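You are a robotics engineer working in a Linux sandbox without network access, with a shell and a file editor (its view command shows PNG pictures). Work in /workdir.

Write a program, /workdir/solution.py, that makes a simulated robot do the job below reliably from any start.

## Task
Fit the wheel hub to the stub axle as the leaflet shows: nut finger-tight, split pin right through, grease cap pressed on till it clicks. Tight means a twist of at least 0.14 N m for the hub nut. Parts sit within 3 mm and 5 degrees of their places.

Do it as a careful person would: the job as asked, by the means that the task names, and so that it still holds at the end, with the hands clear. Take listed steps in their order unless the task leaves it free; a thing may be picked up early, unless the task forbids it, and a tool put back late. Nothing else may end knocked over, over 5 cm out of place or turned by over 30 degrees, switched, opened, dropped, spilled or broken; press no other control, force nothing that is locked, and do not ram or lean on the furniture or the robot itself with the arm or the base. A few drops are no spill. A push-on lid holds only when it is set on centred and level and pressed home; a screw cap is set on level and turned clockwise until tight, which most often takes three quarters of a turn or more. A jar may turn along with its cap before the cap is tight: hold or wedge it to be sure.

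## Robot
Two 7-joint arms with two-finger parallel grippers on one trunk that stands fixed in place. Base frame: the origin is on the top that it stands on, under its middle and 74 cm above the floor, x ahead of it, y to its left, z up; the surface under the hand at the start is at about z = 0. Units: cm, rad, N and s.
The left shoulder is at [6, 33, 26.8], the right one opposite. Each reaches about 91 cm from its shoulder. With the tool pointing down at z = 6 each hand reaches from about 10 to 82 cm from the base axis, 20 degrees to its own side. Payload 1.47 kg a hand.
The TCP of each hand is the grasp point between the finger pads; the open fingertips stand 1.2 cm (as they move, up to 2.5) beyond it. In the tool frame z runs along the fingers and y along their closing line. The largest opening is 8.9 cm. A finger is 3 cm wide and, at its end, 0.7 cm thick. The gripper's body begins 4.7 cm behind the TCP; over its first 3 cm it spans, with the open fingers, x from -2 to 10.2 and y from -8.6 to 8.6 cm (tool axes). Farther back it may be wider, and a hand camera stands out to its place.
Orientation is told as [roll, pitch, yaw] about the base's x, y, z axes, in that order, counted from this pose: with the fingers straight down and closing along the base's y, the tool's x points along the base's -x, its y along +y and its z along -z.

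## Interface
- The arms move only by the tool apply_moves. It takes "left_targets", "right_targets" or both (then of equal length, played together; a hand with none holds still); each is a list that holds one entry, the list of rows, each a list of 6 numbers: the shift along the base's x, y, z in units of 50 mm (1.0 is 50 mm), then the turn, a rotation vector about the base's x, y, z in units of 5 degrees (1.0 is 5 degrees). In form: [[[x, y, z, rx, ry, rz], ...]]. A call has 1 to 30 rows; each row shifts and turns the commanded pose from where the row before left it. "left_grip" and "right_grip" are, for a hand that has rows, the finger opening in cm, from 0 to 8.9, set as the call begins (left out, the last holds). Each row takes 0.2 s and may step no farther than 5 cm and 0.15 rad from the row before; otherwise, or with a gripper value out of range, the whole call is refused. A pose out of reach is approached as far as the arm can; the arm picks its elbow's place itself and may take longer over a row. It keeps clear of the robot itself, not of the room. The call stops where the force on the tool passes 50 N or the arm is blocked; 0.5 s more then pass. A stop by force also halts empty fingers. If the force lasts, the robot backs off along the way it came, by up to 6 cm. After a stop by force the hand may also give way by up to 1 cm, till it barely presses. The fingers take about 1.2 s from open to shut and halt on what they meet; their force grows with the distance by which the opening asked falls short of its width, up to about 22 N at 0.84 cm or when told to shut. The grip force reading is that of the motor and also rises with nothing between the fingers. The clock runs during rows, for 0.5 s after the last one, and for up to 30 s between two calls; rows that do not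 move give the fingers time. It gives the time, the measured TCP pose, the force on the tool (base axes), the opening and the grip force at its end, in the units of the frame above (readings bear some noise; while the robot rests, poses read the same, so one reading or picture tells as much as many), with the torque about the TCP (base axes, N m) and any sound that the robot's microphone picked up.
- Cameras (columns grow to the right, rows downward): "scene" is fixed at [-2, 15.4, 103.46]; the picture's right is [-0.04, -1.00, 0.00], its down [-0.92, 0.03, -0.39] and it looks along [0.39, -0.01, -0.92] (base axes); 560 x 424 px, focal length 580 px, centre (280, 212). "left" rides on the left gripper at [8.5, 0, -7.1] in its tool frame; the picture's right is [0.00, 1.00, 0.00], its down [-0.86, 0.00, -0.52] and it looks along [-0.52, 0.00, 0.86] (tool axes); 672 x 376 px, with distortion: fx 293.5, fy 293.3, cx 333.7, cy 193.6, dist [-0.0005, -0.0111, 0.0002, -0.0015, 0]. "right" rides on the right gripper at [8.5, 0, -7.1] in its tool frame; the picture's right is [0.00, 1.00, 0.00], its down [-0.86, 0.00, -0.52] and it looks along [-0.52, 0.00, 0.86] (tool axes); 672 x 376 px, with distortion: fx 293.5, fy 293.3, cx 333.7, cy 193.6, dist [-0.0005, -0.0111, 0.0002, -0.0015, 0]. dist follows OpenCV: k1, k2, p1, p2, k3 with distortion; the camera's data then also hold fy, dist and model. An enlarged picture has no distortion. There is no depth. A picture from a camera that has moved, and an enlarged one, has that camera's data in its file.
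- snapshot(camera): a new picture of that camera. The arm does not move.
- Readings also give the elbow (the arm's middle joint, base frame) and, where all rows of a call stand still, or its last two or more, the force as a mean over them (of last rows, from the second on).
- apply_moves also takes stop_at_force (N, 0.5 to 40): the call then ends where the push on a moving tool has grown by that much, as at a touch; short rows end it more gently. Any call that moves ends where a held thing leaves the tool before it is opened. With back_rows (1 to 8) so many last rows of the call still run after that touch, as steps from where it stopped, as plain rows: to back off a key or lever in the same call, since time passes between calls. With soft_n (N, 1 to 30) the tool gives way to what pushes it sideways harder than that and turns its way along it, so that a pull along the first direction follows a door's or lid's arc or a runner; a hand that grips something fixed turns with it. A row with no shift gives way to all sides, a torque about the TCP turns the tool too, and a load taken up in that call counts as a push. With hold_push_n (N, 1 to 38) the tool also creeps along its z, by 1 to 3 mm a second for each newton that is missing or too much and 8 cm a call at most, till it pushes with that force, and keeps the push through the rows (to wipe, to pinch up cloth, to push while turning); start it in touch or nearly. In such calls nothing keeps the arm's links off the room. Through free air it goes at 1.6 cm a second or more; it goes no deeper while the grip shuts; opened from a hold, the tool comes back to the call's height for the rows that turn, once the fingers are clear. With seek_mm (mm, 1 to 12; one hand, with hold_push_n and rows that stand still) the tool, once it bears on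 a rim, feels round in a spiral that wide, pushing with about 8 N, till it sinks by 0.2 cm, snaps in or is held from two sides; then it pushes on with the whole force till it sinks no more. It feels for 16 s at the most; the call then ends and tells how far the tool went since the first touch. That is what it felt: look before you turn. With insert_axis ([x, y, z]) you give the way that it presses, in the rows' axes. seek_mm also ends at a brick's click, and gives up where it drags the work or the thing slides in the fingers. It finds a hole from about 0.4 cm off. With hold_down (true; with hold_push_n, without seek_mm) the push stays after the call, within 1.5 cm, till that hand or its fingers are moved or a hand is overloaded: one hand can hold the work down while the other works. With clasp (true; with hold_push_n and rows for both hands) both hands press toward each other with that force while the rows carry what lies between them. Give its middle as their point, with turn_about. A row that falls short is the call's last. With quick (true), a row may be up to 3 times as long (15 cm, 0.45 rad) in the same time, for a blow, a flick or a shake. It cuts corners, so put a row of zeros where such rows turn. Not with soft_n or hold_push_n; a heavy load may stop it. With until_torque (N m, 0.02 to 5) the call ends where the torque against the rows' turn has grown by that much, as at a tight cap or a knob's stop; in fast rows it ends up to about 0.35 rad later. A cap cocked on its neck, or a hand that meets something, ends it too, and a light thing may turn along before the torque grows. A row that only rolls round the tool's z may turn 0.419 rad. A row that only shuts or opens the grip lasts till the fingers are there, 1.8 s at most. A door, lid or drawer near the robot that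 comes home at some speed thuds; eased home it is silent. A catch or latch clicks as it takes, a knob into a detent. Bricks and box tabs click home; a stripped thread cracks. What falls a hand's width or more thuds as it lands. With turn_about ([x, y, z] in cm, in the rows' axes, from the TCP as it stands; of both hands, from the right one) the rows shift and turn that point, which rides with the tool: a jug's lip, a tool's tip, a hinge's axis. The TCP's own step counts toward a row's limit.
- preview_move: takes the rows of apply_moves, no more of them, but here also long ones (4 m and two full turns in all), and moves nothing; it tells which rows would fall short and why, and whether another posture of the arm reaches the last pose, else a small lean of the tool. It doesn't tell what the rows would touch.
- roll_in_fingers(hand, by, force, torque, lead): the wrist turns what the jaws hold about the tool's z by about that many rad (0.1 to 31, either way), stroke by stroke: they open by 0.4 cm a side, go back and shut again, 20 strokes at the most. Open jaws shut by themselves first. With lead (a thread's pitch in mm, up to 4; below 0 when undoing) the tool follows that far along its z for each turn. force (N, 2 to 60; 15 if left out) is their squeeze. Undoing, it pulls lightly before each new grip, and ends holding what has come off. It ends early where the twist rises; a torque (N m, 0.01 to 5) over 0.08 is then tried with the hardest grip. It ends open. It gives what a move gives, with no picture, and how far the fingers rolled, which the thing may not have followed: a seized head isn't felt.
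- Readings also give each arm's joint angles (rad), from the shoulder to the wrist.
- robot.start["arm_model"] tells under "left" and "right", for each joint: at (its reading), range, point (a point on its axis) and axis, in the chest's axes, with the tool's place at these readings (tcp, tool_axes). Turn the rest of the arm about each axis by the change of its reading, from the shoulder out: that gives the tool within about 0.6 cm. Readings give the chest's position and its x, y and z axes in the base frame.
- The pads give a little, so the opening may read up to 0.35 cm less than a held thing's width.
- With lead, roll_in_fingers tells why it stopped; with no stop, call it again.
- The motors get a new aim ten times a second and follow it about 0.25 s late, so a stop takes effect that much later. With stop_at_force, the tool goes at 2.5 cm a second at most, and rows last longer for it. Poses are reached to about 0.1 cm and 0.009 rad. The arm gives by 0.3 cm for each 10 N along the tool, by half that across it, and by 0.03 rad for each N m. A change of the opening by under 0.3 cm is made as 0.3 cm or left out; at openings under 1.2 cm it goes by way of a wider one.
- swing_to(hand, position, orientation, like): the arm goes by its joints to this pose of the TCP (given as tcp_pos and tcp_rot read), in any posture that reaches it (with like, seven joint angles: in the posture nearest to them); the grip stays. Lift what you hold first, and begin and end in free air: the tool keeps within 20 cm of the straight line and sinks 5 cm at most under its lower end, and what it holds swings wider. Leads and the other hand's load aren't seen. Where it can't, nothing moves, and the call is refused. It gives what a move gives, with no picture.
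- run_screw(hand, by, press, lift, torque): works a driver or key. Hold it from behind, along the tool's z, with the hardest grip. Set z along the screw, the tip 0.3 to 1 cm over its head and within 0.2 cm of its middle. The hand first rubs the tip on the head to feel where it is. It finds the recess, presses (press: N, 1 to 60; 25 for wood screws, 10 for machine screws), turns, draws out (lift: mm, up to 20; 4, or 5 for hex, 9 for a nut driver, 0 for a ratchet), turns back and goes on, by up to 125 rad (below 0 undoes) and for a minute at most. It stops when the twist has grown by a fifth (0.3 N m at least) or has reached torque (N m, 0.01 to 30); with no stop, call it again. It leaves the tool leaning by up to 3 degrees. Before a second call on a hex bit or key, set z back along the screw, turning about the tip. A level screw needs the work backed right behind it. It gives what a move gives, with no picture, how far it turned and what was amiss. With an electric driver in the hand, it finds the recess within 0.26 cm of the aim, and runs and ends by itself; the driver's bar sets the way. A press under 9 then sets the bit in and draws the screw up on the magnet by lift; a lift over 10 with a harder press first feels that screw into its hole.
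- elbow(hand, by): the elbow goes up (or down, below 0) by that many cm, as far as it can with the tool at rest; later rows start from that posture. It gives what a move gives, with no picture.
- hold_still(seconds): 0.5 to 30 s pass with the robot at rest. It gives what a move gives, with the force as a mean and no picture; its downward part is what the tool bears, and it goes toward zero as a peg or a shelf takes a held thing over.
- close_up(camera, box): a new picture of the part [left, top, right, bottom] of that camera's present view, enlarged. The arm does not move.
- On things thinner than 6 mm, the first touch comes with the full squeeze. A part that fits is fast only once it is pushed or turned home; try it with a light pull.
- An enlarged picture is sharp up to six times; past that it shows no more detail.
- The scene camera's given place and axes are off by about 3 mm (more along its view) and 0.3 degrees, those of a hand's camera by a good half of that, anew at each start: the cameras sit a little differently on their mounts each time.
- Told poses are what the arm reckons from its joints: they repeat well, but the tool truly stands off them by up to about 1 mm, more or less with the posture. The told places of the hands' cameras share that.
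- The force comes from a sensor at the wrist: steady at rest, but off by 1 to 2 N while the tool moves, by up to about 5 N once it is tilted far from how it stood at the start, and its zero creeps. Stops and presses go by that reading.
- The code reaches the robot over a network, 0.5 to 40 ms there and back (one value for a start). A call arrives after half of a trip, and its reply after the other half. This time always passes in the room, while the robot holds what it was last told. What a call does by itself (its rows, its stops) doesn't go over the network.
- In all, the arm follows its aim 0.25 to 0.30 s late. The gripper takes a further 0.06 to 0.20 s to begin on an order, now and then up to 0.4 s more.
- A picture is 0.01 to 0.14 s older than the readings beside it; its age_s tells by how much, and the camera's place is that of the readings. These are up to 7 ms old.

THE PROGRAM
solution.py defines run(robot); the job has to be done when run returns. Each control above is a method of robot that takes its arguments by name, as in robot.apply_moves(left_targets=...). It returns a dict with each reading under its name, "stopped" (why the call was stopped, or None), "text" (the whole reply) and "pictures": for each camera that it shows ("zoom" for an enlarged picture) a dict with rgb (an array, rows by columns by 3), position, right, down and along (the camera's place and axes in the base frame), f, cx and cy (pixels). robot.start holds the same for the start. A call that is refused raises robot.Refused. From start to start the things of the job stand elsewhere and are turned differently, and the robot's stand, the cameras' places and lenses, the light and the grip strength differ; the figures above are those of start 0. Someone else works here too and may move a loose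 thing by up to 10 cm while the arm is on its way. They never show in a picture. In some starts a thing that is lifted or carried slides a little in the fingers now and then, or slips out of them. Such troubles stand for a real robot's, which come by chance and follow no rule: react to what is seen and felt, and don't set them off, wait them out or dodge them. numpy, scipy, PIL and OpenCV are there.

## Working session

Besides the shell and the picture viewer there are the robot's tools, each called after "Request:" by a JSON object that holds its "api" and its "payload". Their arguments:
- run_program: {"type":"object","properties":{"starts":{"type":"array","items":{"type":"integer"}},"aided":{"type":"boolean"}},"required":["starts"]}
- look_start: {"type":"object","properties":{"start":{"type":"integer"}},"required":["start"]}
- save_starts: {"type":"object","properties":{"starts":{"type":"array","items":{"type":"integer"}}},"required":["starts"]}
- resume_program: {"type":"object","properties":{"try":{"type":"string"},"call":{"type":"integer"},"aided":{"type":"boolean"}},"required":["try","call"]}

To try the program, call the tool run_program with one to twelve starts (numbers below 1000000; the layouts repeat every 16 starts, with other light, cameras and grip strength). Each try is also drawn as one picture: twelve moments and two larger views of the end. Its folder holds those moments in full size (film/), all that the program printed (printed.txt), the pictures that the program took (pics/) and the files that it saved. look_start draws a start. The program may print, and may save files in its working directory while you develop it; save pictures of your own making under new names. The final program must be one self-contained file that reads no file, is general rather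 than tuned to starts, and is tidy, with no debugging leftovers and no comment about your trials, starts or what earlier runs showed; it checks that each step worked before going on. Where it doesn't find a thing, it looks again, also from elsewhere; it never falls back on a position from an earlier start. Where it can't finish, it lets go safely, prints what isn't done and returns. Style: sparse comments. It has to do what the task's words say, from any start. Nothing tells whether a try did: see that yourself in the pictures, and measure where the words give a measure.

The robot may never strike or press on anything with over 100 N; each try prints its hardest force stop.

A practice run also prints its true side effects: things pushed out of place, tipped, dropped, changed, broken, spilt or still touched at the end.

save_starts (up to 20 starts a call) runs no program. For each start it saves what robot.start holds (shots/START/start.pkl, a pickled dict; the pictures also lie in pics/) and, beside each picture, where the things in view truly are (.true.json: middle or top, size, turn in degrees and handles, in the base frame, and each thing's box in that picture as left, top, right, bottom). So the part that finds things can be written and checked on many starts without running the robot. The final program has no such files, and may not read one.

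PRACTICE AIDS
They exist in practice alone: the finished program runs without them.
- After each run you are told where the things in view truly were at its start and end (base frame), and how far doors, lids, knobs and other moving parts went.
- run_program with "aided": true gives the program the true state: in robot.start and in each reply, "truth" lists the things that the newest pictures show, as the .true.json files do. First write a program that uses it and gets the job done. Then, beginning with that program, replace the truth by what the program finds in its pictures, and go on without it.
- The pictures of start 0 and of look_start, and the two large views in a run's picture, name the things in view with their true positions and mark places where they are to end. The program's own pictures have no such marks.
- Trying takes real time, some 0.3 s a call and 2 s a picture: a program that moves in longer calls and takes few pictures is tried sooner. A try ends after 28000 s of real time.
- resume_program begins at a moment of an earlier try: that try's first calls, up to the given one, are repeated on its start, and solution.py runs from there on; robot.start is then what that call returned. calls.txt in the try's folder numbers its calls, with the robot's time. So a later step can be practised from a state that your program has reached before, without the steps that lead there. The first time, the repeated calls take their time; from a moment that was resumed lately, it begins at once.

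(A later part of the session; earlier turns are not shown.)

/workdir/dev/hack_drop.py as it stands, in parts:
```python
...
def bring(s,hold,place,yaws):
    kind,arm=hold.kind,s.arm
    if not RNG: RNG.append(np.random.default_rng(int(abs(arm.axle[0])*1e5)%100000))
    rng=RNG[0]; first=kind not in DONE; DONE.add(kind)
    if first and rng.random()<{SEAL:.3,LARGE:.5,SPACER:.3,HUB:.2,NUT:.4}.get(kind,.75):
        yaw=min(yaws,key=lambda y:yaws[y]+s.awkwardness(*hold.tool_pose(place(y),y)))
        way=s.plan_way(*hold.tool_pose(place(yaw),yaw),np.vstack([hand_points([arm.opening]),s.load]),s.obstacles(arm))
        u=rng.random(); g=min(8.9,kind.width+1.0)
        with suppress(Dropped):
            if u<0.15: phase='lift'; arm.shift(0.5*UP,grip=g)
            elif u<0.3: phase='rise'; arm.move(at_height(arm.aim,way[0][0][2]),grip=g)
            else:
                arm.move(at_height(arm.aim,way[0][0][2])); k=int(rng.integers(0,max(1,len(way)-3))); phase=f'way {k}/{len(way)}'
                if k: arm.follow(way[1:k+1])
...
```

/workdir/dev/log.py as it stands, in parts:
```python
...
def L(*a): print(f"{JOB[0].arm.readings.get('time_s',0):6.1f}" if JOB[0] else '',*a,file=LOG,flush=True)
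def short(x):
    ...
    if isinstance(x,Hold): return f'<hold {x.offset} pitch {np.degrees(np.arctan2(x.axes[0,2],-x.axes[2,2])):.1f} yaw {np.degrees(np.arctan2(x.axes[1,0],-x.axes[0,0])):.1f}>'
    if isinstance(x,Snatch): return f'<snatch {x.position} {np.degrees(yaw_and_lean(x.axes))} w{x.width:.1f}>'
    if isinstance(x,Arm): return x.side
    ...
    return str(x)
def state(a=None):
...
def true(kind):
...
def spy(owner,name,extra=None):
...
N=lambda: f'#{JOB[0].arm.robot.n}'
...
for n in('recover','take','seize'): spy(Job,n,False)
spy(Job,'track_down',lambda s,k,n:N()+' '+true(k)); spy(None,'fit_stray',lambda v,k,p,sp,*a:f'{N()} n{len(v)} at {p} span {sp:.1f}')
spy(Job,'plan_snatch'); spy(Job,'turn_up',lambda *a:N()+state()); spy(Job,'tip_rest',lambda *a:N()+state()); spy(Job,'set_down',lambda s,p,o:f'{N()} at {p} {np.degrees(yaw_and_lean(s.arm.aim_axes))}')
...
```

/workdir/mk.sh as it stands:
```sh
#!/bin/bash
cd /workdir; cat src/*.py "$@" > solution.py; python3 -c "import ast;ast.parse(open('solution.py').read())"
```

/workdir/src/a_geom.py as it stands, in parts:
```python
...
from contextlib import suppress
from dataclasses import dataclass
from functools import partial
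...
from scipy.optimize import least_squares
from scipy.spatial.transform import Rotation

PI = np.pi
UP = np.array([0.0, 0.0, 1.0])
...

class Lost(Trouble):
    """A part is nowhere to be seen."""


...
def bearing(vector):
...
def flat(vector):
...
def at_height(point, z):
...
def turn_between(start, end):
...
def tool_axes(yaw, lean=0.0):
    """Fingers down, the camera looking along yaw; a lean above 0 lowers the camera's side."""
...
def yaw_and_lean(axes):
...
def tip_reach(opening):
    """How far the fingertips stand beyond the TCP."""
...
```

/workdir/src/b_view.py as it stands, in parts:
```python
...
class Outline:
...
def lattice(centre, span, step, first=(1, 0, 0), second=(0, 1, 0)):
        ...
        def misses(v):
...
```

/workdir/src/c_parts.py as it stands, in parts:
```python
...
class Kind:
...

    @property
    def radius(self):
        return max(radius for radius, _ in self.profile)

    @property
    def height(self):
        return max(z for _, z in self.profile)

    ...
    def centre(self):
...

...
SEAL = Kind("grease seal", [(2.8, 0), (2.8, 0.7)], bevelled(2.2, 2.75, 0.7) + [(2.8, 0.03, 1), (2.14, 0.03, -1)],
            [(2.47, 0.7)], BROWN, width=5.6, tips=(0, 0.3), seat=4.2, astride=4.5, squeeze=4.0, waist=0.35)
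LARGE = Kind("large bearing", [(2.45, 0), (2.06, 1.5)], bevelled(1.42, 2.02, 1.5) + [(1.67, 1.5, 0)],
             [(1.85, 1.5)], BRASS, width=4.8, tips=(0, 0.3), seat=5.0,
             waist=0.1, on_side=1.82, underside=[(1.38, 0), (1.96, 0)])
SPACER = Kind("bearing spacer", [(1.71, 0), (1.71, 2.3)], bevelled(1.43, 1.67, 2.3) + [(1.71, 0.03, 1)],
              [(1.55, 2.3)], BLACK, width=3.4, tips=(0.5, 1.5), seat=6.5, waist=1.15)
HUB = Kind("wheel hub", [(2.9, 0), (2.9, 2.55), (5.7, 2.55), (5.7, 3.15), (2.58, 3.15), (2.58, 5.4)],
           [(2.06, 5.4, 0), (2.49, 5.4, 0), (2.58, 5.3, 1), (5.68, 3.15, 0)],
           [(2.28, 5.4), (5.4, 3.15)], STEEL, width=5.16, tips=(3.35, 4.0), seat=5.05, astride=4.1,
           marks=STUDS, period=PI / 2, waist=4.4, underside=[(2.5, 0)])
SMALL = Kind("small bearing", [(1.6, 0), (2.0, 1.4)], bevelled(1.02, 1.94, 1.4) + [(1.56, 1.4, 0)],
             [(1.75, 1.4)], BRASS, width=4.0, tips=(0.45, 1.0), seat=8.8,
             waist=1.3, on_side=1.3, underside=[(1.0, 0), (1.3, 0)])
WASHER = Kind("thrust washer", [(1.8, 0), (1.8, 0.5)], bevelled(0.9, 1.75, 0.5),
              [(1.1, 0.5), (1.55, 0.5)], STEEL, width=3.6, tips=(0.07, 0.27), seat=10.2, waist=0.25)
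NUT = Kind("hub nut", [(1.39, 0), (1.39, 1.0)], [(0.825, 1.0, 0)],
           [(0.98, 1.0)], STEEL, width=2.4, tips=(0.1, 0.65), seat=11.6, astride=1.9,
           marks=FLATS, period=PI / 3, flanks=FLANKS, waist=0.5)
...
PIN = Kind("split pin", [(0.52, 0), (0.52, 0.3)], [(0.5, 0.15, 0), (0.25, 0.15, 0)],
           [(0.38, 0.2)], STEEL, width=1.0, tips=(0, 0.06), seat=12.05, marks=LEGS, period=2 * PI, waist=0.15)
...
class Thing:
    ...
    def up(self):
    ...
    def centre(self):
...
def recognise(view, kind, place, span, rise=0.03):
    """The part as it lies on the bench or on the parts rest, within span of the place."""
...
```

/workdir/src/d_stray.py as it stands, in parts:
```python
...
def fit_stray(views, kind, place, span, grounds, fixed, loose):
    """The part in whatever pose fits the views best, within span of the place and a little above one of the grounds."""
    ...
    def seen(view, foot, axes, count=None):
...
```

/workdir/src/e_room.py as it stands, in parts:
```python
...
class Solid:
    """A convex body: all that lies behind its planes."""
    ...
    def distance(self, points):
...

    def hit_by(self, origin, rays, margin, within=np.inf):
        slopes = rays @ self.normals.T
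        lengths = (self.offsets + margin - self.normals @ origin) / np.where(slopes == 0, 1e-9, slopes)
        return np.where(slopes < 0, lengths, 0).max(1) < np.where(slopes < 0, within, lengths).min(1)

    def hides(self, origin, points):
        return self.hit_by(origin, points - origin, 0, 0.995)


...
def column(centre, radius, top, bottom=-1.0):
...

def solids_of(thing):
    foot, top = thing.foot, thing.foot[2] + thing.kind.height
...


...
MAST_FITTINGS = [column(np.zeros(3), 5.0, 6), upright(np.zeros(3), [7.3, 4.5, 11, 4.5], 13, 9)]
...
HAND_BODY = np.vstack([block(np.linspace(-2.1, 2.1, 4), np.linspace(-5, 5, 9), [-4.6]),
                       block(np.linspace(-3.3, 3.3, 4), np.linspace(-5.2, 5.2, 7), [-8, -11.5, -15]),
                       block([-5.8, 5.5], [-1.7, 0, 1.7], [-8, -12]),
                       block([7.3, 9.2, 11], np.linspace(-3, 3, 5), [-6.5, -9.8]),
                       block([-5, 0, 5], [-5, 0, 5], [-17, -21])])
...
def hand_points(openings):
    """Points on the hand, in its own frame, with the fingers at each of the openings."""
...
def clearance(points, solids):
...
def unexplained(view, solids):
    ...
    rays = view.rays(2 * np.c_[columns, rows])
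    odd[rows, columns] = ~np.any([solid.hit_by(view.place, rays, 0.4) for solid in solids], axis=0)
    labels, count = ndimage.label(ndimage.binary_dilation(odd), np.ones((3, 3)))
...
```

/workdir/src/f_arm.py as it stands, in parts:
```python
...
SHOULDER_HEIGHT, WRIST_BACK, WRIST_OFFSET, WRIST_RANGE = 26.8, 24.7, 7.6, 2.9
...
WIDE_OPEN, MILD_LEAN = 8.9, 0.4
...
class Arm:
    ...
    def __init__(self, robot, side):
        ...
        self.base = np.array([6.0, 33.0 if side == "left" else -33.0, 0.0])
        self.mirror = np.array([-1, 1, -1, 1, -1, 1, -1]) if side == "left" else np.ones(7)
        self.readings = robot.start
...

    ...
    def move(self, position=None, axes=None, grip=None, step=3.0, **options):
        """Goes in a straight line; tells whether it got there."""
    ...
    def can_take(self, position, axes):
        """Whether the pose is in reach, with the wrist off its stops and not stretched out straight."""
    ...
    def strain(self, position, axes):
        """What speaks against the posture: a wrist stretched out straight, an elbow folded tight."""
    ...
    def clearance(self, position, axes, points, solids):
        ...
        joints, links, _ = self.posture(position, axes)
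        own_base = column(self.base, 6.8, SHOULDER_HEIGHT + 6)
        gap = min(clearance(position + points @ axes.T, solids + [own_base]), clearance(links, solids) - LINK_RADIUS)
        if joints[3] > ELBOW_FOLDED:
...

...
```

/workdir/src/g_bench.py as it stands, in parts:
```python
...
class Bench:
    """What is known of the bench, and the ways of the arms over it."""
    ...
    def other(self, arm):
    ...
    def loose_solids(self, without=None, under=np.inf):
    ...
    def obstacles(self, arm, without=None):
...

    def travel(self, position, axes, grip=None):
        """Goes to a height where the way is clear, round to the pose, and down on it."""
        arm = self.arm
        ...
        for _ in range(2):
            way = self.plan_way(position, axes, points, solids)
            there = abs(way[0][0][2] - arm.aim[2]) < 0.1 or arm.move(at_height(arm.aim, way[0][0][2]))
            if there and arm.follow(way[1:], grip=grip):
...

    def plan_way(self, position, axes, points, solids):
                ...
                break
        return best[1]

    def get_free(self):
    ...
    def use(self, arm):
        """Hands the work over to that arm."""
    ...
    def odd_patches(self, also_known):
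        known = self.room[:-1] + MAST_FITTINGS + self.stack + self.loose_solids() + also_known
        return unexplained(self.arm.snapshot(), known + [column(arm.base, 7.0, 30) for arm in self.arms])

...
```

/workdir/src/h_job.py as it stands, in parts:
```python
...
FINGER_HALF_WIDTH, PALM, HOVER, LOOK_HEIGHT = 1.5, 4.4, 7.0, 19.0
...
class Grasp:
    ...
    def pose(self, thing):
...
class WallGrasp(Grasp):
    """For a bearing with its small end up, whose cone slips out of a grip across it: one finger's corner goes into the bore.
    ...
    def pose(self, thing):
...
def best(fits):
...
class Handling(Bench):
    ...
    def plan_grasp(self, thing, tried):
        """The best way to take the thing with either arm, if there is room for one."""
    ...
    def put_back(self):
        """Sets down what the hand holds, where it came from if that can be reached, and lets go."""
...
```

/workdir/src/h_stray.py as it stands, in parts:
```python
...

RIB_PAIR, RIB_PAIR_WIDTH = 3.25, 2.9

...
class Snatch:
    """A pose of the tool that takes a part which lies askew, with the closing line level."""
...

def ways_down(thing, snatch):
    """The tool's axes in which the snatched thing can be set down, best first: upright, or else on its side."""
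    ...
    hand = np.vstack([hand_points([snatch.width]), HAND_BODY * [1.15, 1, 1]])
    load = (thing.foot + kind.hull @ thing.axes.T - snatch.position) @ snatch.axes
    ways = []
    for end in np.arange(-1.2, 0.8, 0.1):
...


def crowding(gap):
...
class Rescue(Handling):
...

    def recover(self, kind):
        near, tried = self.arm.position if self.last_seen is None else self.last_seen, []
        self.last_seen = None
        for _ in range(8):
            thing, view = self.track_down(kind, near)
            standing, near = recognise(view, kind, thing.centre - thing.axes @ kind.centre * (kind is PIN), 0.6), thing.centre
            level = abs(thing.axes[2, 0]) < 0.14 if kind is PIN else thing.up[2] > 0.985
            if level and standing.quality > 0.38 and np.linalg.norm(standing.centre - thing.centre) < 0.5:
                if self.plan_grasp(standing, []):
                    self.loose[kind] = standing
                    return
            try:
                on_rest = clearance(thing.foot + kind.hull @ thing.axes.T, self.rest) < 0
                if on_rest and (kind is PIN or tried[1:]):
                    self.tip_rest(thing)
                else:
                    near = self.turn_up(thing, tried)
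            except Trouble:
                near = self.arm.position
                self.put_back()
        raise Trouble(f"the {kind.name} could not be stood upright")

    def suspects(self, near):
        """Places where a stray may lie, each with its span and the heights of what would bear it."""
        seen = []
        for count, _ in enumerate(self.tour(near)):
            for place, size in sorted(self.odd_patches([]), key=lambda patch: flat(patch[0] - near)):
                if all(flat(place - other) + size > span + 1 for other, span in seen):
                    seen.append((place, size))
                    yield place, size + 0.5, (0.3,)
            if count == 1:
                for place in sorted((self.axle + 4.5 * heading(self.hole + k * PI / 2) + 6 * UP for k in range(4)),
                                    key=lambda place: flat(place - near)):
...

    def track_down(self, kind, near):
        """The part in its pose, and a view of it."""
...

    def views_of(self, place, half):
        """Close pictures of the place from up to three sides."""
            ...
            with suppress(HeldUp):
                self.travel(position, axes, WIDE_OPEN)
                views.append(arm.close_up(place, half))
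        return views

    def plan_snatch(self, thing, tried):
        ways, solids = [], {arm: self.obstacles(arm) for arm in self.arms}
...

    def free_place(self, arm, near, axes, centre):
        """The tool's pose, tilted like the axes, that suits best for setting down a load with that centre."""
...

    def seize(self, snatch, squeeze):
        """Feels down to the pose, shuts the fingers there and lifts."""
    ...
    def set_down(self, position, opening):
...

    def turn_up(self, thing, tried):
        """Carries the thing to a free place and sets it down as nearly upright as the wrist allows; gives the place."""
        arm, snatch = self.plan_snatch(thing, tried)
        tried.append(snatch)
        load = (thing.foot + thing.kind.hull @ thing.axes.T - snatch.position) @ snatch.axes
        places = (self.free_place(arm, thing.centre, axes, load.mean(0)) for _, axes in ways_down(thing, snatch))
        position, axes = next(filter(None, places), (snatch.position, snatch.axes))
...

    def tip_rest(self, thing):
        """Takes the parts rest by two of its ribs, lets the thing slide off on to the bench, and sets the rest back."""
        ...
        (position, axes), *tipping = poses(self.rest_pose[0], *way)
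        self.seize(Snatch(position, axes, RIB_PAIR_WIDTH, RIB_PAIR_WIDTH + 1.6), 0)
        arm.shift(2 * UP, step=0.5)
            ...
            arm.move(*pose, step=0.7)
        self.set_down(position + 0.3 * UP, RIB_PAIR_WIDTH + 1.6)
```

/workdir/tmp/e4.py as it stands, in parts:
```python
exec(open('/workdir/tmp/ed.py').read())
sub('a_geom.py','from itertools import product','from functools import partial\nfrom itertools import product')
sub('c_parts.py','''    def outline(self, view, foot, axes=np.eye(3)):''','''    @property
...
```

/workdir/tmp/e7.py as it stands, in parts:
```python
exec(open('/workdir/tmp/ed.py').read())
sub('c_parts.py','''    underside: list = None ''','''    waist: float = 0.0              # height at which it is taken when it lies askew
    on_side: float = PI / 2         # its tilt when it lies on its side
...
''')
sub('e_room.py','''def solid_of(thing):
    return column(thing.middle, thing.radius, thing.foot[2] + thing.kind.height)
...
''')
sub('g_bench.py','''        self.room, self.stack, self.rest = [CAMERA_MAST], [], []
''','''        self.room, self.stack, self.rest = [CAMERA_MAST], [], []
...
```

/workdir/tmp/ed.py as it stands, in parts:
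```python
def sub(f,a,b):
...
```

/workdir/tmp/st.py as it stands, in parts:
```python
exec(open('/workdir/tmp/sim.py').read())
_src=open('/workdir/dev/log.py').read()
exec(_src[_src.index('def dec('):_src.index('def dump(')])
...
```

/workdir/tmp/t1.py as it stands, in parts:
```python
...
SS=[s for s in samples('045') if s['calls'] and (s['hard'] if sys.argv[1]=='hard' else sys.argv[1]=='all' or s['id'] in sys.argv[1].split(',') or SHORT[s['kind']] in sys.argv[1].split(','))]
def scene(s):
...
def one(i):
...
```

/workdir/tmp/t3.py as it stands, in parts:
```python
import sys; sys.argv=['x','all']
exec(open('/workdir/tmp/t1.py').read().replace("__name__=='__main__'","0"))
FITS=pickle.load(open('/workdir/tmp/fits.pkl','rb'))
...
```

```bash
cd /workdir && cat > tmp/e1.py <<'E'
exec(open('/workdir/tmp/ed.py').read())
sub('a_geom.py',"from scipy.spatial.transform import Rotation","from scipy.spatial import ConvexHull\nfrom scipy.spatial.transform import Rotation")
sub('a_geom.py','''class Lost(Trouble):
    """A part is nowhere to be seen."""''','''class Lost(Trouble):
    """A part is nowhere to be seen, or out of the hands' reach."""''')
sub('c_parts.py','''    @property
    def middle(self):
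        return self.foot + EYE''','''    @property
    def hull(self):
        return self.foot + self.kind.hull @ self.axes.T

    @property
    def middle(self):
        return self.foot + EYE''')
sub('e_room.py','''def solids_of(thing):''','''def convex(points):
    planes = ConvexHull(points).equations
    return Solid(planes[:, :3], -planes[:, 3])


def solids_of(thing):''')
sub('g_bench.py','''    def travel(self, position, axes, grip=None):
        """Goes to a height where the way is clear, round to the pose, and down on it."""''','''    def travel(self, position, axes, grip=None, margin=-3.0):
        """Goes to a height where the way is clear by at least the margin, round to the pose, and down on it."""''')
sub('g_bench.py','''            way = self.plan_way(position, axes, points, solids)
''','''            gap, way = self.plan_way(position, axes, points, solids)
            if gap < min(margin, arm.clearance(*way[0], points, solids) - 0.3):
                break
''')
sub('g_bench.py',"        return best[1]\n","        return best\n")
sub('g_bench.py','''                    self.travel(position, axes, WIDE_OPEN)
                except Trouble:''','''                    self.travel(position, axes, WIDE_OPEN, margin=0.3)
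                except Trouble:''')
s=open('/workdir/src/h_stray.py').read()
a=s.index('    def recover(self, kind):'); b=s.index('    def suspects(self')
s=s[:a]+'''    def recover(self, kind):
        near, tried, failures = self.arm.position if self.last_seen is None else self.last_seen, [], 0
        self.last_seen = None
        for _ in range(8):
            thing, view = self.track_down(kind, near, wary=failures > 2)
            standing, near = recognise(view, kind, thing.centre - thing.axes @ kind.centre * (kind is PIN), 0.6), thing.centre
            level = abs(thing.axes[2, 0]) < 0.14 if kind is PIN else thing.up[2] > 0.985
            if level and standing.quality > 0.38 and np.linalg.norm(standing.centre - thing.centre) < 0.5:
                if self.plan_grasp(standing, []):
                    self.loose[kind] = standing
                    return
            try:
                near = self.remedy(thing, tried, failures)
            except Lost:
                raise
            except Trouble:
                failures += 1
                self.put_back()
        raise Lost(f"the {kind.name} could not be stood upright")

    def remedy(self, thing, tried, failures):
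        """Does what brings the thing nearer to standing in the open; gives the place where it should be then."""
        if clearance(thing.centre[None] - 0.6 * UP, self.rest) < 0 and (thing.kind is PIN or failures % 3 == 2):
            return self.tip_rest(thing)
        snatch = self.plan_snatch(thing, tried)
        shove = (snatch is None or failures % 2) and self.plan_shove(thing, tried)
        if not (snatch or shove):
            raise Lost(f"there is no room to take the {thing.kind.name}")
        tried.append(shove or snatch)
        return self.shove(thing, shove) if shove else self.turn_up(thing, snatch)

'''+s[b:]
a=s.index('    def track_down(self'); b=s.index('    def views_of(self')
s=s[:a]+'''    def track_down(self, kind, near, wary):
        """The part in its pose, and a view of it. Unless wary, a faint likeness will do where something plainly lies."""
        known, sights = (self.stack, self.loose_solids() + self.room[:-1]), []
        for place, span, grounds in self.suspects(near):
            views = self.views_of(place, span + kind.radius)
            thing = fit_stray(views, kind, place, span, grounds, *known) if views[1:] else Thing(kind, place)
            if thing.quality > 0.25 and flat(thing.centre - self.axle) > 1:
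                if thing.quality > 0.43 or not wary and np.linalg.norm(thing.centre - place) < 2:
                    return thing, views[0]
                sights.append((thing, views[0]))
        if not sights:
            raise Lost(f"the {kind.name} was not found")
        return max(sights, key=lambda sight: sight[0].quality)

'''+s[b:]
s=s.replace('''                self.travel(position, axes, WIDE_OPEN)
                views.append''','''                self.travel(position, axes, WIDE_OPEN, margin=0.3)
                views.append''')
a=s.index('    def plan_snatch(self'); b=s.index('    def free_place(self')
s=s[:a]+'''    def choose(self, ways, tried, obstacles):
        """The best of the reaches for either arm, if there is room for one."""
        ways = [(cost + 4 * sum(reach.resembles(other) for other in tried), reach) for cost, reach in ways]
        least, chosen = np.inf, None
        for arm in (self.arm, self.other(self.arm)):
            solids = self.obstacles(arm)
            for cost, reach in sorted(ways, key=lambda way: way[0]):
                cost += 8 * (arm is not self.arm)
                places = np.vstack([reach.position - np.outer([0, 1.5, 4, HOVER], reach.axes[:, 2]), reach.position + reach.stroke])
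                if cost < least and all(arm.can_take(place, reach.axes) for place in places[[0, 3, 4]]):
                    points = hand_points([reach.opening, reach.width])
                    cost += arm.strain(reach.position, reach.axes)
                    cost += crowding(min(arm.clearance(place, reach.axes, points, solids) for place in places))
                    if cost < least:
                        least, chosen = cost, replace(reach, arm=arm)
        return chosen

    def plan_snatch(self, thing, tried):
        ways = [(cost + down, snatch) for cost, snatch in snatches(thing) if height_of_tips(snatch) > -0.12
                for down, _ in ways_down(thing, snatch)[:1]]
        return self.choose(ways, tried)

    def plan_shove(self, thing, tried):
        solids, ways = self.obstacles(self.arm), []
        for way in map(heading, np.arange(0, 2 * PI, PI / 12)):
            room = [clearance(thing.hull + run * way, solids + MAST_FITTINGS + [self.arm.column]) for run in np.linspace(0, SHOVE, 6)]
            on_bench = min(flat(spot - thing.centre - SHOVE * way) for spot in self.bare_spots)
            if min(room) > min(room[0], 0) - 0.1 and room[-1] > room[0] + 1 and on_bench < 10:
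                ways += [(cost + 1.5 * max(0, 5 - room[-1]) + 0.2 * on_bench, shove) for cost, shove in shoves(thing, way)]
        return self.choose(ways, tried)

    def shove(self, thing, reach):
        arm, down = reach.arm, reach.axes[:, 2]
        self.use(arm)
        self.travel(reach.position - HOVER * down, reach.axes, 0)
        arm.move(reach.position, step=0.2, stop_at_force=3)
        if (reach.position - arm.position) @ down < 0.5:
            arm.shift(0.05 * UP * bool(arm.stopped))
            arm.shift(reach.stroke, step=0.3, stop_at_force=6)
            arm.shift(-0.1 * reach.stroke)
        arm.shift(-HOVER * down, step=1.0)
        return thing.centre + reach.stroke

'''+s[b:]
s=s.replace("def choose(self, ways, tried, obstacles):","def choose(self, ways, tried):")
s=s.replace('''    def turn_up(self, thing, tried):
        """Carries the thing to a free place and sets it down as nearly upright as the wrist allows; gives the place."""
        arm, snatch = self.plan_snatch(thing, tried)
        tried.append(snatch)
        load = (thing.foot + thing.kind.hull @ thing.axes.T - snatch.position) @ snatch.axes
''','''    def turn_up(self, thing, snatch):
        """Carries the thing to a free place and sets it down as nearly upright as the wrist allows."""
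        arm, load = snatch.arm, (thing.hull - snatch.position) @ snatch.axes
''')
s=s.replace('''        self.set_down(position + 0.3 * UP, RIB_PAIR_WIDTH + 1.6)''','''        self.set_down(position + 0.3 * UP, RIB_PAIR_WIDTH + 1.6)
        return tipping[2][0]''')
s=s.replace("self.seize(Snatch(position, axes, RIB_PAIR_WIDTH, RIB_PAIR_WIDTH + 1.6), 0)","self.seize(Reach(position, axes, RIB_PAIR_WIDTH, RIB_PAIR_WIDTH + 1.6), 0)")
a=s.index('RIB_PAIR, RIB_PAIR_WIDTH'); b=s.index('def ways_down(')
s=s[:a]+'''RIB_PAIR, RIB_PAIR_WIDTH, SHOVE = 3.25, 2.9, 5.5


@dataclass
class Reach:
    """A pose of the tool at a part that lies askew, where the fingers either shut on it or begin a stroke that shoves it."""
    position: np.ndarray
    axes: np.ndarray
    width: float = 0.0
    opening: float = 0.0
    stroke: tuple = (0.0, 0.0, 0.0)
    arm: Arm = None

    def resembles(self, other):
        return np.linalg.norm(self.position - other.position) < 1.2 and np.linalg.norm(turn_between(self.axes, other.axes)) < 0.4


def height_of_tips(reach):
    return (reach.position[2] + hand_points([reach.width]) @ reach.axes[2]).min()


def snatches(thing):
    """The ways to take the thing as it lies, with the closing line level, each with what speaks against it."""
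    kind = thing.kind
    waist, leans = thing.foot + thing.axes @ at_height(kind.centre, kind.waist), (0, 0.3, -0.3, 0.6, -0.6)
    if kind in (LARGE, SMALL) and flat(thing.up) < 0.25 and waist[2] < thing.centre[2]:
        for way in product(np.arange(0, 2 * PI, PI / 12), (-0.65, 0.65), (1, -1)):
            yield 2 * (kind is SMALL), Reach(*WallGrasp(kind, None, *way).pose(thing), WallGrasp.width, WallGrasp.opening)
        waist, leans = waist + 0.17 * UP, leans[:3 * (kind is SMALL)]
    width = 2 * np.interp(kind.waist, *np.transpose(kind.profile)[::-1])
    length = thing.axes[:, 0 if kind is PIN else 2]
    shifts = (0, 1.0, -1.0, 2.0, -2.0)[:5 if kind is PIN else 3]
    for turn, lean, shift, depth in product(np.arange(0, 2 * PI, PI / 12), leans, shifts, (0.7, 0.4, 0.15)):
        axes, askew = tool_axes(bearing(length) + turn, lean), abs(np.sin(turn)) * flat(length)
        if askew < 0.27:
            position = waist + axes @ [shift, 0, depth - tip_reach(width)]
            yield 8 * askew + 0.7 * abs(shift) + 0.4 / depth + abs(lean), Reach(position, axes, width, width + 1.3)


def shoves(thing, way):
    """The ways to push the thing that way with the shut fingertips, each with what speaks against it."""
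    body, fingers = convex(thing.hull), hand_points([0])[len(HAND_BODY):]
    heights = [height for height in (0.08, 0.8, 1.45) if height < thing.hull[:, 2].max() - 0.15]
    for quarter, lean, height, aside in product(range(4), (0, 0.5, -0.5), heights, (0, 0.6, -0.6)):
        axes = tool_axes(bearing(way) + quarter * PI / 2, lean)
        points = fingers @ axes.T
        tips = points[points[:, 2] < points[:, 2].min() + 0.1].mean(0)
        places = at_height(thing.centre + aside * np.cross(UP, way), height) - tips - np.outer(np.arange(0, 12, 0.2), way)
        above = np.vstack([points - rise * axes[:, 2] for rise in (0, 1.5)])
        position = next(place for place in places[::-1] if body.distance(place + above).min() < 0.6 or (place == places[0]).all())
        yield 2 * abs(lean) + 2 * abs(aside) + height + (quarter % 2 == 0), Reach(position, axes, stroke=SHOVE * way)


'''+s[b:]
s=s.replace("    load = (thing.foot + kind.hull @ thing.axes.T - snatch.position) @ snatch.axes\n","    load = (thing.hull - snatch.position) @ snatch.axes\n")
open('/workdir/src/h_stray.py','w').write(s)
sub('a_geom.py',"from dataclasses import dataclass","from dataclasses import dataclass, replace")
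sub('f_arm.py','''        self.mirror =''','''        self.column = column(self.base, 6.8, SHOULDER_HEIGHT + 6)
        self.mirror =''')
sub('f_arm.py','''        own_base = column(self.base, 6.8, SHOULDER_HEIGHT + 6)
''','')
sub('f_arm.py',"solids + [own_base]","solids + [self.column]")
sub('g_bench.py',"known + [column(arm.base, 7.0, 30) for arm in self.arms])","known + [arm.column for arm in self.arms])")
E
python3 tmp/e1.py && cat tmp/ed.py && sed -n 1,40p tmp/t1.py
```

```text
def sub(f,a,b):
    f='/workdir/src/'+f if not f.startswith(('/','dev')) else f
    s=open(f).read(); assert s.count(a)==1,(f,a,s.count(a)); open(f,'w').write(s.replace(a,b))
exec(open('/workdir/tmp/smp.py').read())
from multiprocessing import Pool
SS=[s for s in samples('045') if s['calls'] and (s['hard'] if sys.argv[1]=='hard' else sys.argv[1]=='all' or s['id'] in sys.argv[1].split(',') or SHORT[s['kind']] in sys.argv[1].split(','))]
def scene(s):
    j=state_of(s['run'],f"s{s['state']}_"); c=np.array(s['truth']['centre'])
    j.stack=j.stack[:4]+[x for t in j.fitted for x in solids_of(t)]; j.loose.pop(s['kind'],None)
    return j
def one(i):
    s=SS[i]; k=s['kind']; views=[get(s['V'],n) for n in s['calls']]; c=np.array(s['truth']['centre']); t0=time.time(); j=scene(s)
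    th=fit_stray(views,k,at_height(c,0)+[0.7,-0.6,0],3,(0.3,) if c[2]<5 else (1.5,5,8.7),j.stack,j.loose_solids())
    tl=np.degrees(np.linalg.norm(th.tilt)); tt=s['truth']['tilt']
    if not k.underside: tl=min(tl,180-tl); tt=min(tt,180-tt)
    bad=np.linalg.norm(th.centre-c)>0.3 or abs(tl-tt)>8
    im=views[0].rgb.copy(); draw(im,views[0],contour(k,(views[0].place-th.centre)@th.axes),th.foot,th.axes)
    return bad,s['hard'],f"{s['id']} {SHORT[k]} n{len(views)} q{th.quality:.2f} d{np.round(th.centre-c,1)} z{c[2]} r{flat(c-j.axle):.0f} t{tl:.0f}/{tt} {time.time()-t0:.0f}s"+' BAD'*int(bad),label(im[:,130:540],s['id']),th.quality,(s['id'],th.foot,th.yaw,th.quality,th.tilt)
if __name__=='__main__':
  with Pool(2) as p: R=p.map(one,range(len(SS)),1)
  for r in R:
    if r[0] or r[1] or len(R)<20: print(r[2])
  print('easy q',sorted(round(r[4],2) for r in R if not r[1])[:10])
  if any(r[0] for r in R): save('m',[r[3] for r in R if r[0]],4,0.8)
  if sys.argv[1]=='all': pickle.dump({r[5][0]:r[5][1:] for r in R},open('/workdir/tmp/fits.pkl','wb'))
```

```bash
cd /workdir && cat > tmp/e2.py <<'E'
exec(open('/workdir/tmp/ed.py').read())
sub('e_room.py','''    def hit_by(self, origin, rays, margin, within=np.inf):
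        slopes = rays @ self.normals.T
        lengths = (self.offsets + margin - self.normals @ origin) / np.where(slopes == 0, 1e-9, slopes)
        return np.where(slopes < 0, lengths, 0).max(1) < np.where(slopes < 0, within, lengths).min(1)

    def hides(self, origin, points):
        return self.hit_by(origin, points - origin, 0, 0.995)
''','''    def entries(self, origins, rays, margin):
        """After how many of its lengths each ray comes within the margin of the body; infinite where it misses."""
        slopes = rays @ self.normals.T
        lengths = (self.offsets + margin - origins @ self.normals.T) / np.where(slopes == 0, 1e-9, slopes)
        entries = np.where(slopes < 0, lengths, 0).max(1)
        return np.where(entries < np.where(slopes < 0, np.inf, lengths).min(1), entries, np.inf)

    def hides(self, origin, points):
        return self.entries(origin, points - origin, 0) < 0.995
''')
sub('e_room.py',"~np.any([solid.hit_by(view.place, rays, 0.4) for solid in solids], axis=0)","np.isinf([solid.entries(view.place, rays, 0.4) for solid in solids]).all(0)")
sub('h_stray.py','''        places = at_height(thing.centre + aside * np.cross(UP, way), height) - tips - np.outer(np.arange(0, 12, 0.2), way)
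        above = np.vstack([points - rise * axes[:, 2] for rise in (0, 1.5)])
        position = next(place for place in places[::-1] if body.distance(place + above).min() < 0.6 or (place == places[0]).all())
        yield 2 * abs(lean) + 2 * abs(aside) + height + (quarter % 2 == 0), Reach(position, axes, stroke=SHOVE * way)
''','''        far_back = at_height(thing.centre + aside * np.cross(UP, way) - 15 * way, height) - tips
        run = min(body.entries(far_back + points - rise * axes[:, 2], way, 0.4).min() for rise in (0, 1.5))
        if run < 15:
            cost = 2 * abs(lean) + 2 * abs(aside) + height + (quarter % 2 == 0)
            yield cost, Reach(far_back + run * way, axes, stroke=SHOVE * way)
''')
sub('/workdir/dev/log.py',"isinstance(x,Snatch): return f'<snatch {x.position} {np.degrees(yaw_and_lean(x.axes))} w{x.width:.1f}>'","isinstance(x,Reach): return f'<{x.arm and x.arm.side} {x.position} {np.degrees(yaw_and_lean(x.axes))} w{x.width:.1f} {np.array(x.stroke)[:2]}>'")
sub('/workdir/dev/log.py',"spy(Job,'track_down',lambda s,k,n:N()+' '+true(k))","spy(Job,'plan_shove'); spy(Job,'shove',lambda *a:N()+state()); spy(Job,'track_down',lambda s,k,n:N()+' '+true(k))")
sub('/workdir/dev/hack_drop.py',"way=s.plan_way(","_,way=s.plan_way(")
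open('/workdir/dev/log.py','a').write('''_pw=Bench.plan_way
def pw(s,p,ax,pts,so):
    r=_pw(s,p,ax,pts,so)
    if r[0]<0.3: L(f'tight way gap {r[0]:.1f} start {s.arm.clearance(*r[1][0],pts,so):.1f}',s.arm.side,s.arm.aim,'->',p)
    return r
Bench.plan_way=pw
''')
E
python3 tmp/e2.py; grep -n "hit_by" src/*.py tmp/*.py dev/*.py | head; ./mk.sh; cat > tmp/t4.py <<'E'
import sys; sys.argv=['x','hard']
exec(open('/workdir/tmp/t1.py').read().replace("__name__=='__main__'","0"))
FITS=pickle.load(open('/workdir/tmp/fits.pkl','rb'))
def one(i):
    s=SS[i]; k=s['kind']; j=scene(s); th=Thing(k,*FITS[s['id']]); t0=time.time()
    for a in j.arms: a.column=column(a.base,6.8,32.8)
    j.bare_spots=[p for p in lattice(np.array([42.0,0,0]),(32,72),4.0) if 14<p[0]<62 and abs(p[1])<60]
    o=f"{s['id']} {SHORT[k]} t{np.degrees(np.linalg.norm(th.tilt)):.0f} z{th.centre[2]:.1f} room{clearance(th.hull,j.obstacles(j.arm)):.1f}"
    if clearance(th.hull,j.rest)<0: o+=' REST'
    for f in (j.plan_snatch,j.plan_shove):
        t0=time.time(); sn=f(th,[])
        if sn:
            gap=sn.arm.clearance(sn.position,sn.axes,hand_points([sn.opening,sn.width]),j.obstacles(sn.arm))
            o+=f" | {'same' if sn.arm is j.arm else 'OTHER'} lean{yaw_and_lean(sn.axes)[1]:.1f} w{sn.width:.1f} gap{gap:.1f} z{height_of_tips(sn):.2f} d{flat(sn.position-th.centre):.1f}"
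        else: o+=' | none'
        o+=f' {time.time()-t0:.0f}s'
    return o
with Pool(2) as p: print('\n'.join(p.map(one,range(len(SS)),1)))
E
time python3 tmp/t4.py
```

```text
tmp/e2.py:2:sub('e_room.py','''    def hit_by(self, origin, rays, margin, within=np.inf):
tmp/e2.py:8:        return self.hit_by(origin, points - origin, 0, 0.995)
tmp/e2.py:19:sub('e_room.py',"~np.any([solid.hit_by(view.place, rays, 0.4) for solid in solids], axis=0)","np.isinf([solid.entries(view.place, rays, 0.4) for solid in solids]).all(0)")
67.4 cap t180 z1.9 room2.2 | same lean0.3 w5.6 gap1.5 z2.30 d0.4 2s | same lean0.0 w0.0 gap0.8 z0.80 d4.9 1s
67.12 spacer t33 z1.9 room1.7 | same lean0.0 w3.4 gap1.4 z1.20 d0.0 1s | same lean0.0 w0.0 gap0.5 z0.08 d3.8 4s
67.13 seal t14 z1.1 room0.2 | same lean0.3 w5.6 gap1.5 z0.30 d0.5 2s | same lean0.0 w0.0 gap0.5 z0.08 d4.6 1s
68.0 pin t15 z1.1 room-0.6 REST | same lean-0.6 w1.0 gap-0.0 z1.29 d0.3 4s | same lean0.0 w0.0 gap0.2 z1.45 d1.8 4s
68.1 large t178 z0.8 room1.2 | same lean0.3 w4.8 gap1.8 z0.29 d0.5 2s | same lean0.5 w0.0 gap1.3 z0.08 d4.3 1s
68.8 cap t180 z2.0 room3.7 | same lean0.3 w5.6 gap2.1 z2.35 d0.4 2s | same lean0.0 w0.0 gap1.7 z0.08 d5.2 0s
69.0 pin t7 z0.4 room7.1 | same lean0.0 w1.0 gap3.8 z-0.01 d0.0 0s | same lean0.0 w0.0 gap2.0 z0.08 d2.6 0s
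69.2 small t174 z0.8 room9.2 | same lean0.7 w0.8 gap5.7 z0.78 d1.1 1s | same lean0.0 w0.0 gap2.8 z0.08 d3.4 0s
69.4 nut t67 z2.9 room-0.6 | same lean0.3 w2.8 gap-0.2 z1.74 d1.6 3s | same lean0.0 w0.0 gap-0.5 z1.45 d3.2 16s
69.7 washer t28 z1.0 room-0.4 REST | same lean0.0 w3.6 gap0.3 z0.34 d1.0 3s | same lean0.0 w0.0 gap0.1 z1.45 d2.9 4s
69.8 lock t178 z0.8 room5.8 | same lean0.6 w3.3 gap2.2 z0.03 d1.2 1s | same lean0.0 w0.0 gap2.1 z0.08 d3.4 0s
69.10 cap t94 z2.5 room-0.3 | same lean0.0 w5.6 gap0.4 z2.23 d1.5 1s | same lean0.0 w0.0 gap0.4 z1.45 d4.9 2s
69.11 ring t90 z3.7 room-0.4 | same lean0.3 w5.9 gap-0.2 z2.33 d1.4 2s | same lean0.5 w0.0 gap-1.4 z1.45 d4.8 13s
70.6 cap t179 z2.0 room4.0 | same lean0.3 w5.6 gap1.5 z2.35 d0.5 2s | none 0s
70.10 lock t176 z0.8 room10.8 | same lean0.6 w3.3 gap5.1 z-0.01 d1.2 2s | same lean0.0 w0.0 gap5.1 z0.08 d3.5 0s
70.12 ring t41 z8.0 room0.0 | same lean0.0 w5.9 gap0.4 z7.28 d1.0 1s | none 0s
70.14 small t178 z0.7 room5.9 | same lean0.7 w0.8 gap2.1 z0.70 d1.1 1s | same lean0.0 w0.0 gap2.1 z0.08 d3.4 0s
71.0 pin t20 z0.9 room-1.0 REST | same lean0.6 w1.0 gap-0.2 z1.07 d0.3 4s | same lean0.5 w0.0 gap0.2 z0.80 d3.3 4s
71.1 washer t1 z10.6 room-0.2 | same lean0.0 w3.6 gap0.8 z10.19 d1.0 6s | none 1s
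71.3 lock t159 z0.8 room-1.5 | same lean0.3 w3.3 gap0.1 z0.08 d1.7 6s | same lean0.5 w0.0 gap-0.5 z1.45 d2.6 26s
71.6 cap t180 z1.8 room1.6 | same lean0.3 w5.6 gap1.6 z2.23 d0.4 2s | same lean0.0 w0.0 gap0.3 z0.08 d5.2 3s
71.7 small t173 z0.7 room9.5 | same lean0.7 w0.8 gap3.5 z0.72 d1.1 1s | same lean0.0 w0.0 gap1.9 z0.08 d3.4 0s
72.1 large t104 z2.1 room-0.5 | same lean-0.6 w4.8 gap-0.9 z0.70 d2.7 5s | same lean0.5 w0.0 gap0.4 z1.45 d3.0 10s
72.3 seal t22 z1.4 room0.3 | same lean0.0 w5.6 gap0.7 z0.65 d1.0 1s | none 0s
72.7 cap t180 z1.9 room-0.4 | same lean0.3 w5.6 gap2.0 z2.26 d0.4 2s | same lean0.0 w0.0 gap0.5 z0.80 d4.9 1s
73.1 washer t6 z0.2 room-0.4 | same lean-0.3 w3.6 gap0.1 z-0.05 d0.3 2s | same lean-0.5 w0.0 gap0.5 z0.08 d2.9 1s
73.5 ring t53 z6.4 room-0.2 | same lean0.0 w5.9 gap1.4 z5.67 d1.0 1s | same lean-0.5 w0.0 gap-0.7 z1.45 d8.8 10s
73.6 cap t169 z2.1 room0.1 | same lean0.3 w5.6 gap2.2 z2.48 d0.2 2s | same lean0.0 w0.0 gap0.5 z0.80 d4.8 1s
73.7 small t28 z1.3 room-0.7 | same lean0.3 w3.9 gap0.0 z0.97 d0.2 2s | same lean0.0 w0.0 gap0.0 z1.45 d3.5 4s
73.8 lock t41 z1.5 room1.0 | same lean-0.3 w3.3 gap0.4 z0.39 d0.3 1s | same lean0.0 w0.0 gap0.2 z1.45 d3.0 2s
74.0 pin t16 z0.6 room-1.0 REST | same lean-0.6 w1.0 gap-0.6 z0.73 d0.3 2s | same lean0.5 w0.0 gap-0.5 z0.08 d3.2 5s
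74.2 small t174 z0.9 room6.2 | same lean0.7 w0.8 gap2.6 z0.86 d1.1 1s | same lean0.0 w0.0 gap1.4 z0.08 d3.4 1s
74.4 ring t49 z2.5 room-0.1 | same lean0.0 w5.9 gap0.5 z1.78 d0.0 1s | same lean0.0 w0.0 gap-0.0 z0.08 d6.2 9s
74.5 cap t180 z1.9 room4.0 | same lean0.3 w5.6 gap2.9 z2.27 d0.4 2s | same lean0.0 w0.0 gap1.0 z0.08 d5.2 0s
real	1m38.563s
user	3m6.954s
sys	0m0.278s
```

```bash
cd /workdir && cat > tmp/e3.py <<'E'
exec(open('/workdir/tmp/ed.py').read())
sub('h_stray.py',"yield 2 * (kind is SMALL), Reach","yield 6 * (kind is SMALL), Reach")
sub('/workdir/dev/hack_drop.py',"{SEAL:.3,LARGE:.5,SPACER:.3,HUB:.2,NUT:.4}.get(kind,.75)","{SEAL:.1,LARGE:.25,SPACER:.15,HUB:0,NUT:.2,PIN:.8,WASHER:.7}.get(kind,.5)")
sub('/workdir/dev/hack_drop.py',"if u<0.15: phase","if u<(0.4 if kind in(PIN,WASHER) else 0.15): phase")
sub('/workdir/dev/hack_drop.py',"elif u<0.3: phase","elif u<(0.6 if kind in(PIN,WASHER) else 0.3): phase")
E
python3 tmp/e3.py; ./mk.sh dev/log.py dev/hack_drop.py
```

```text
(no output)
```

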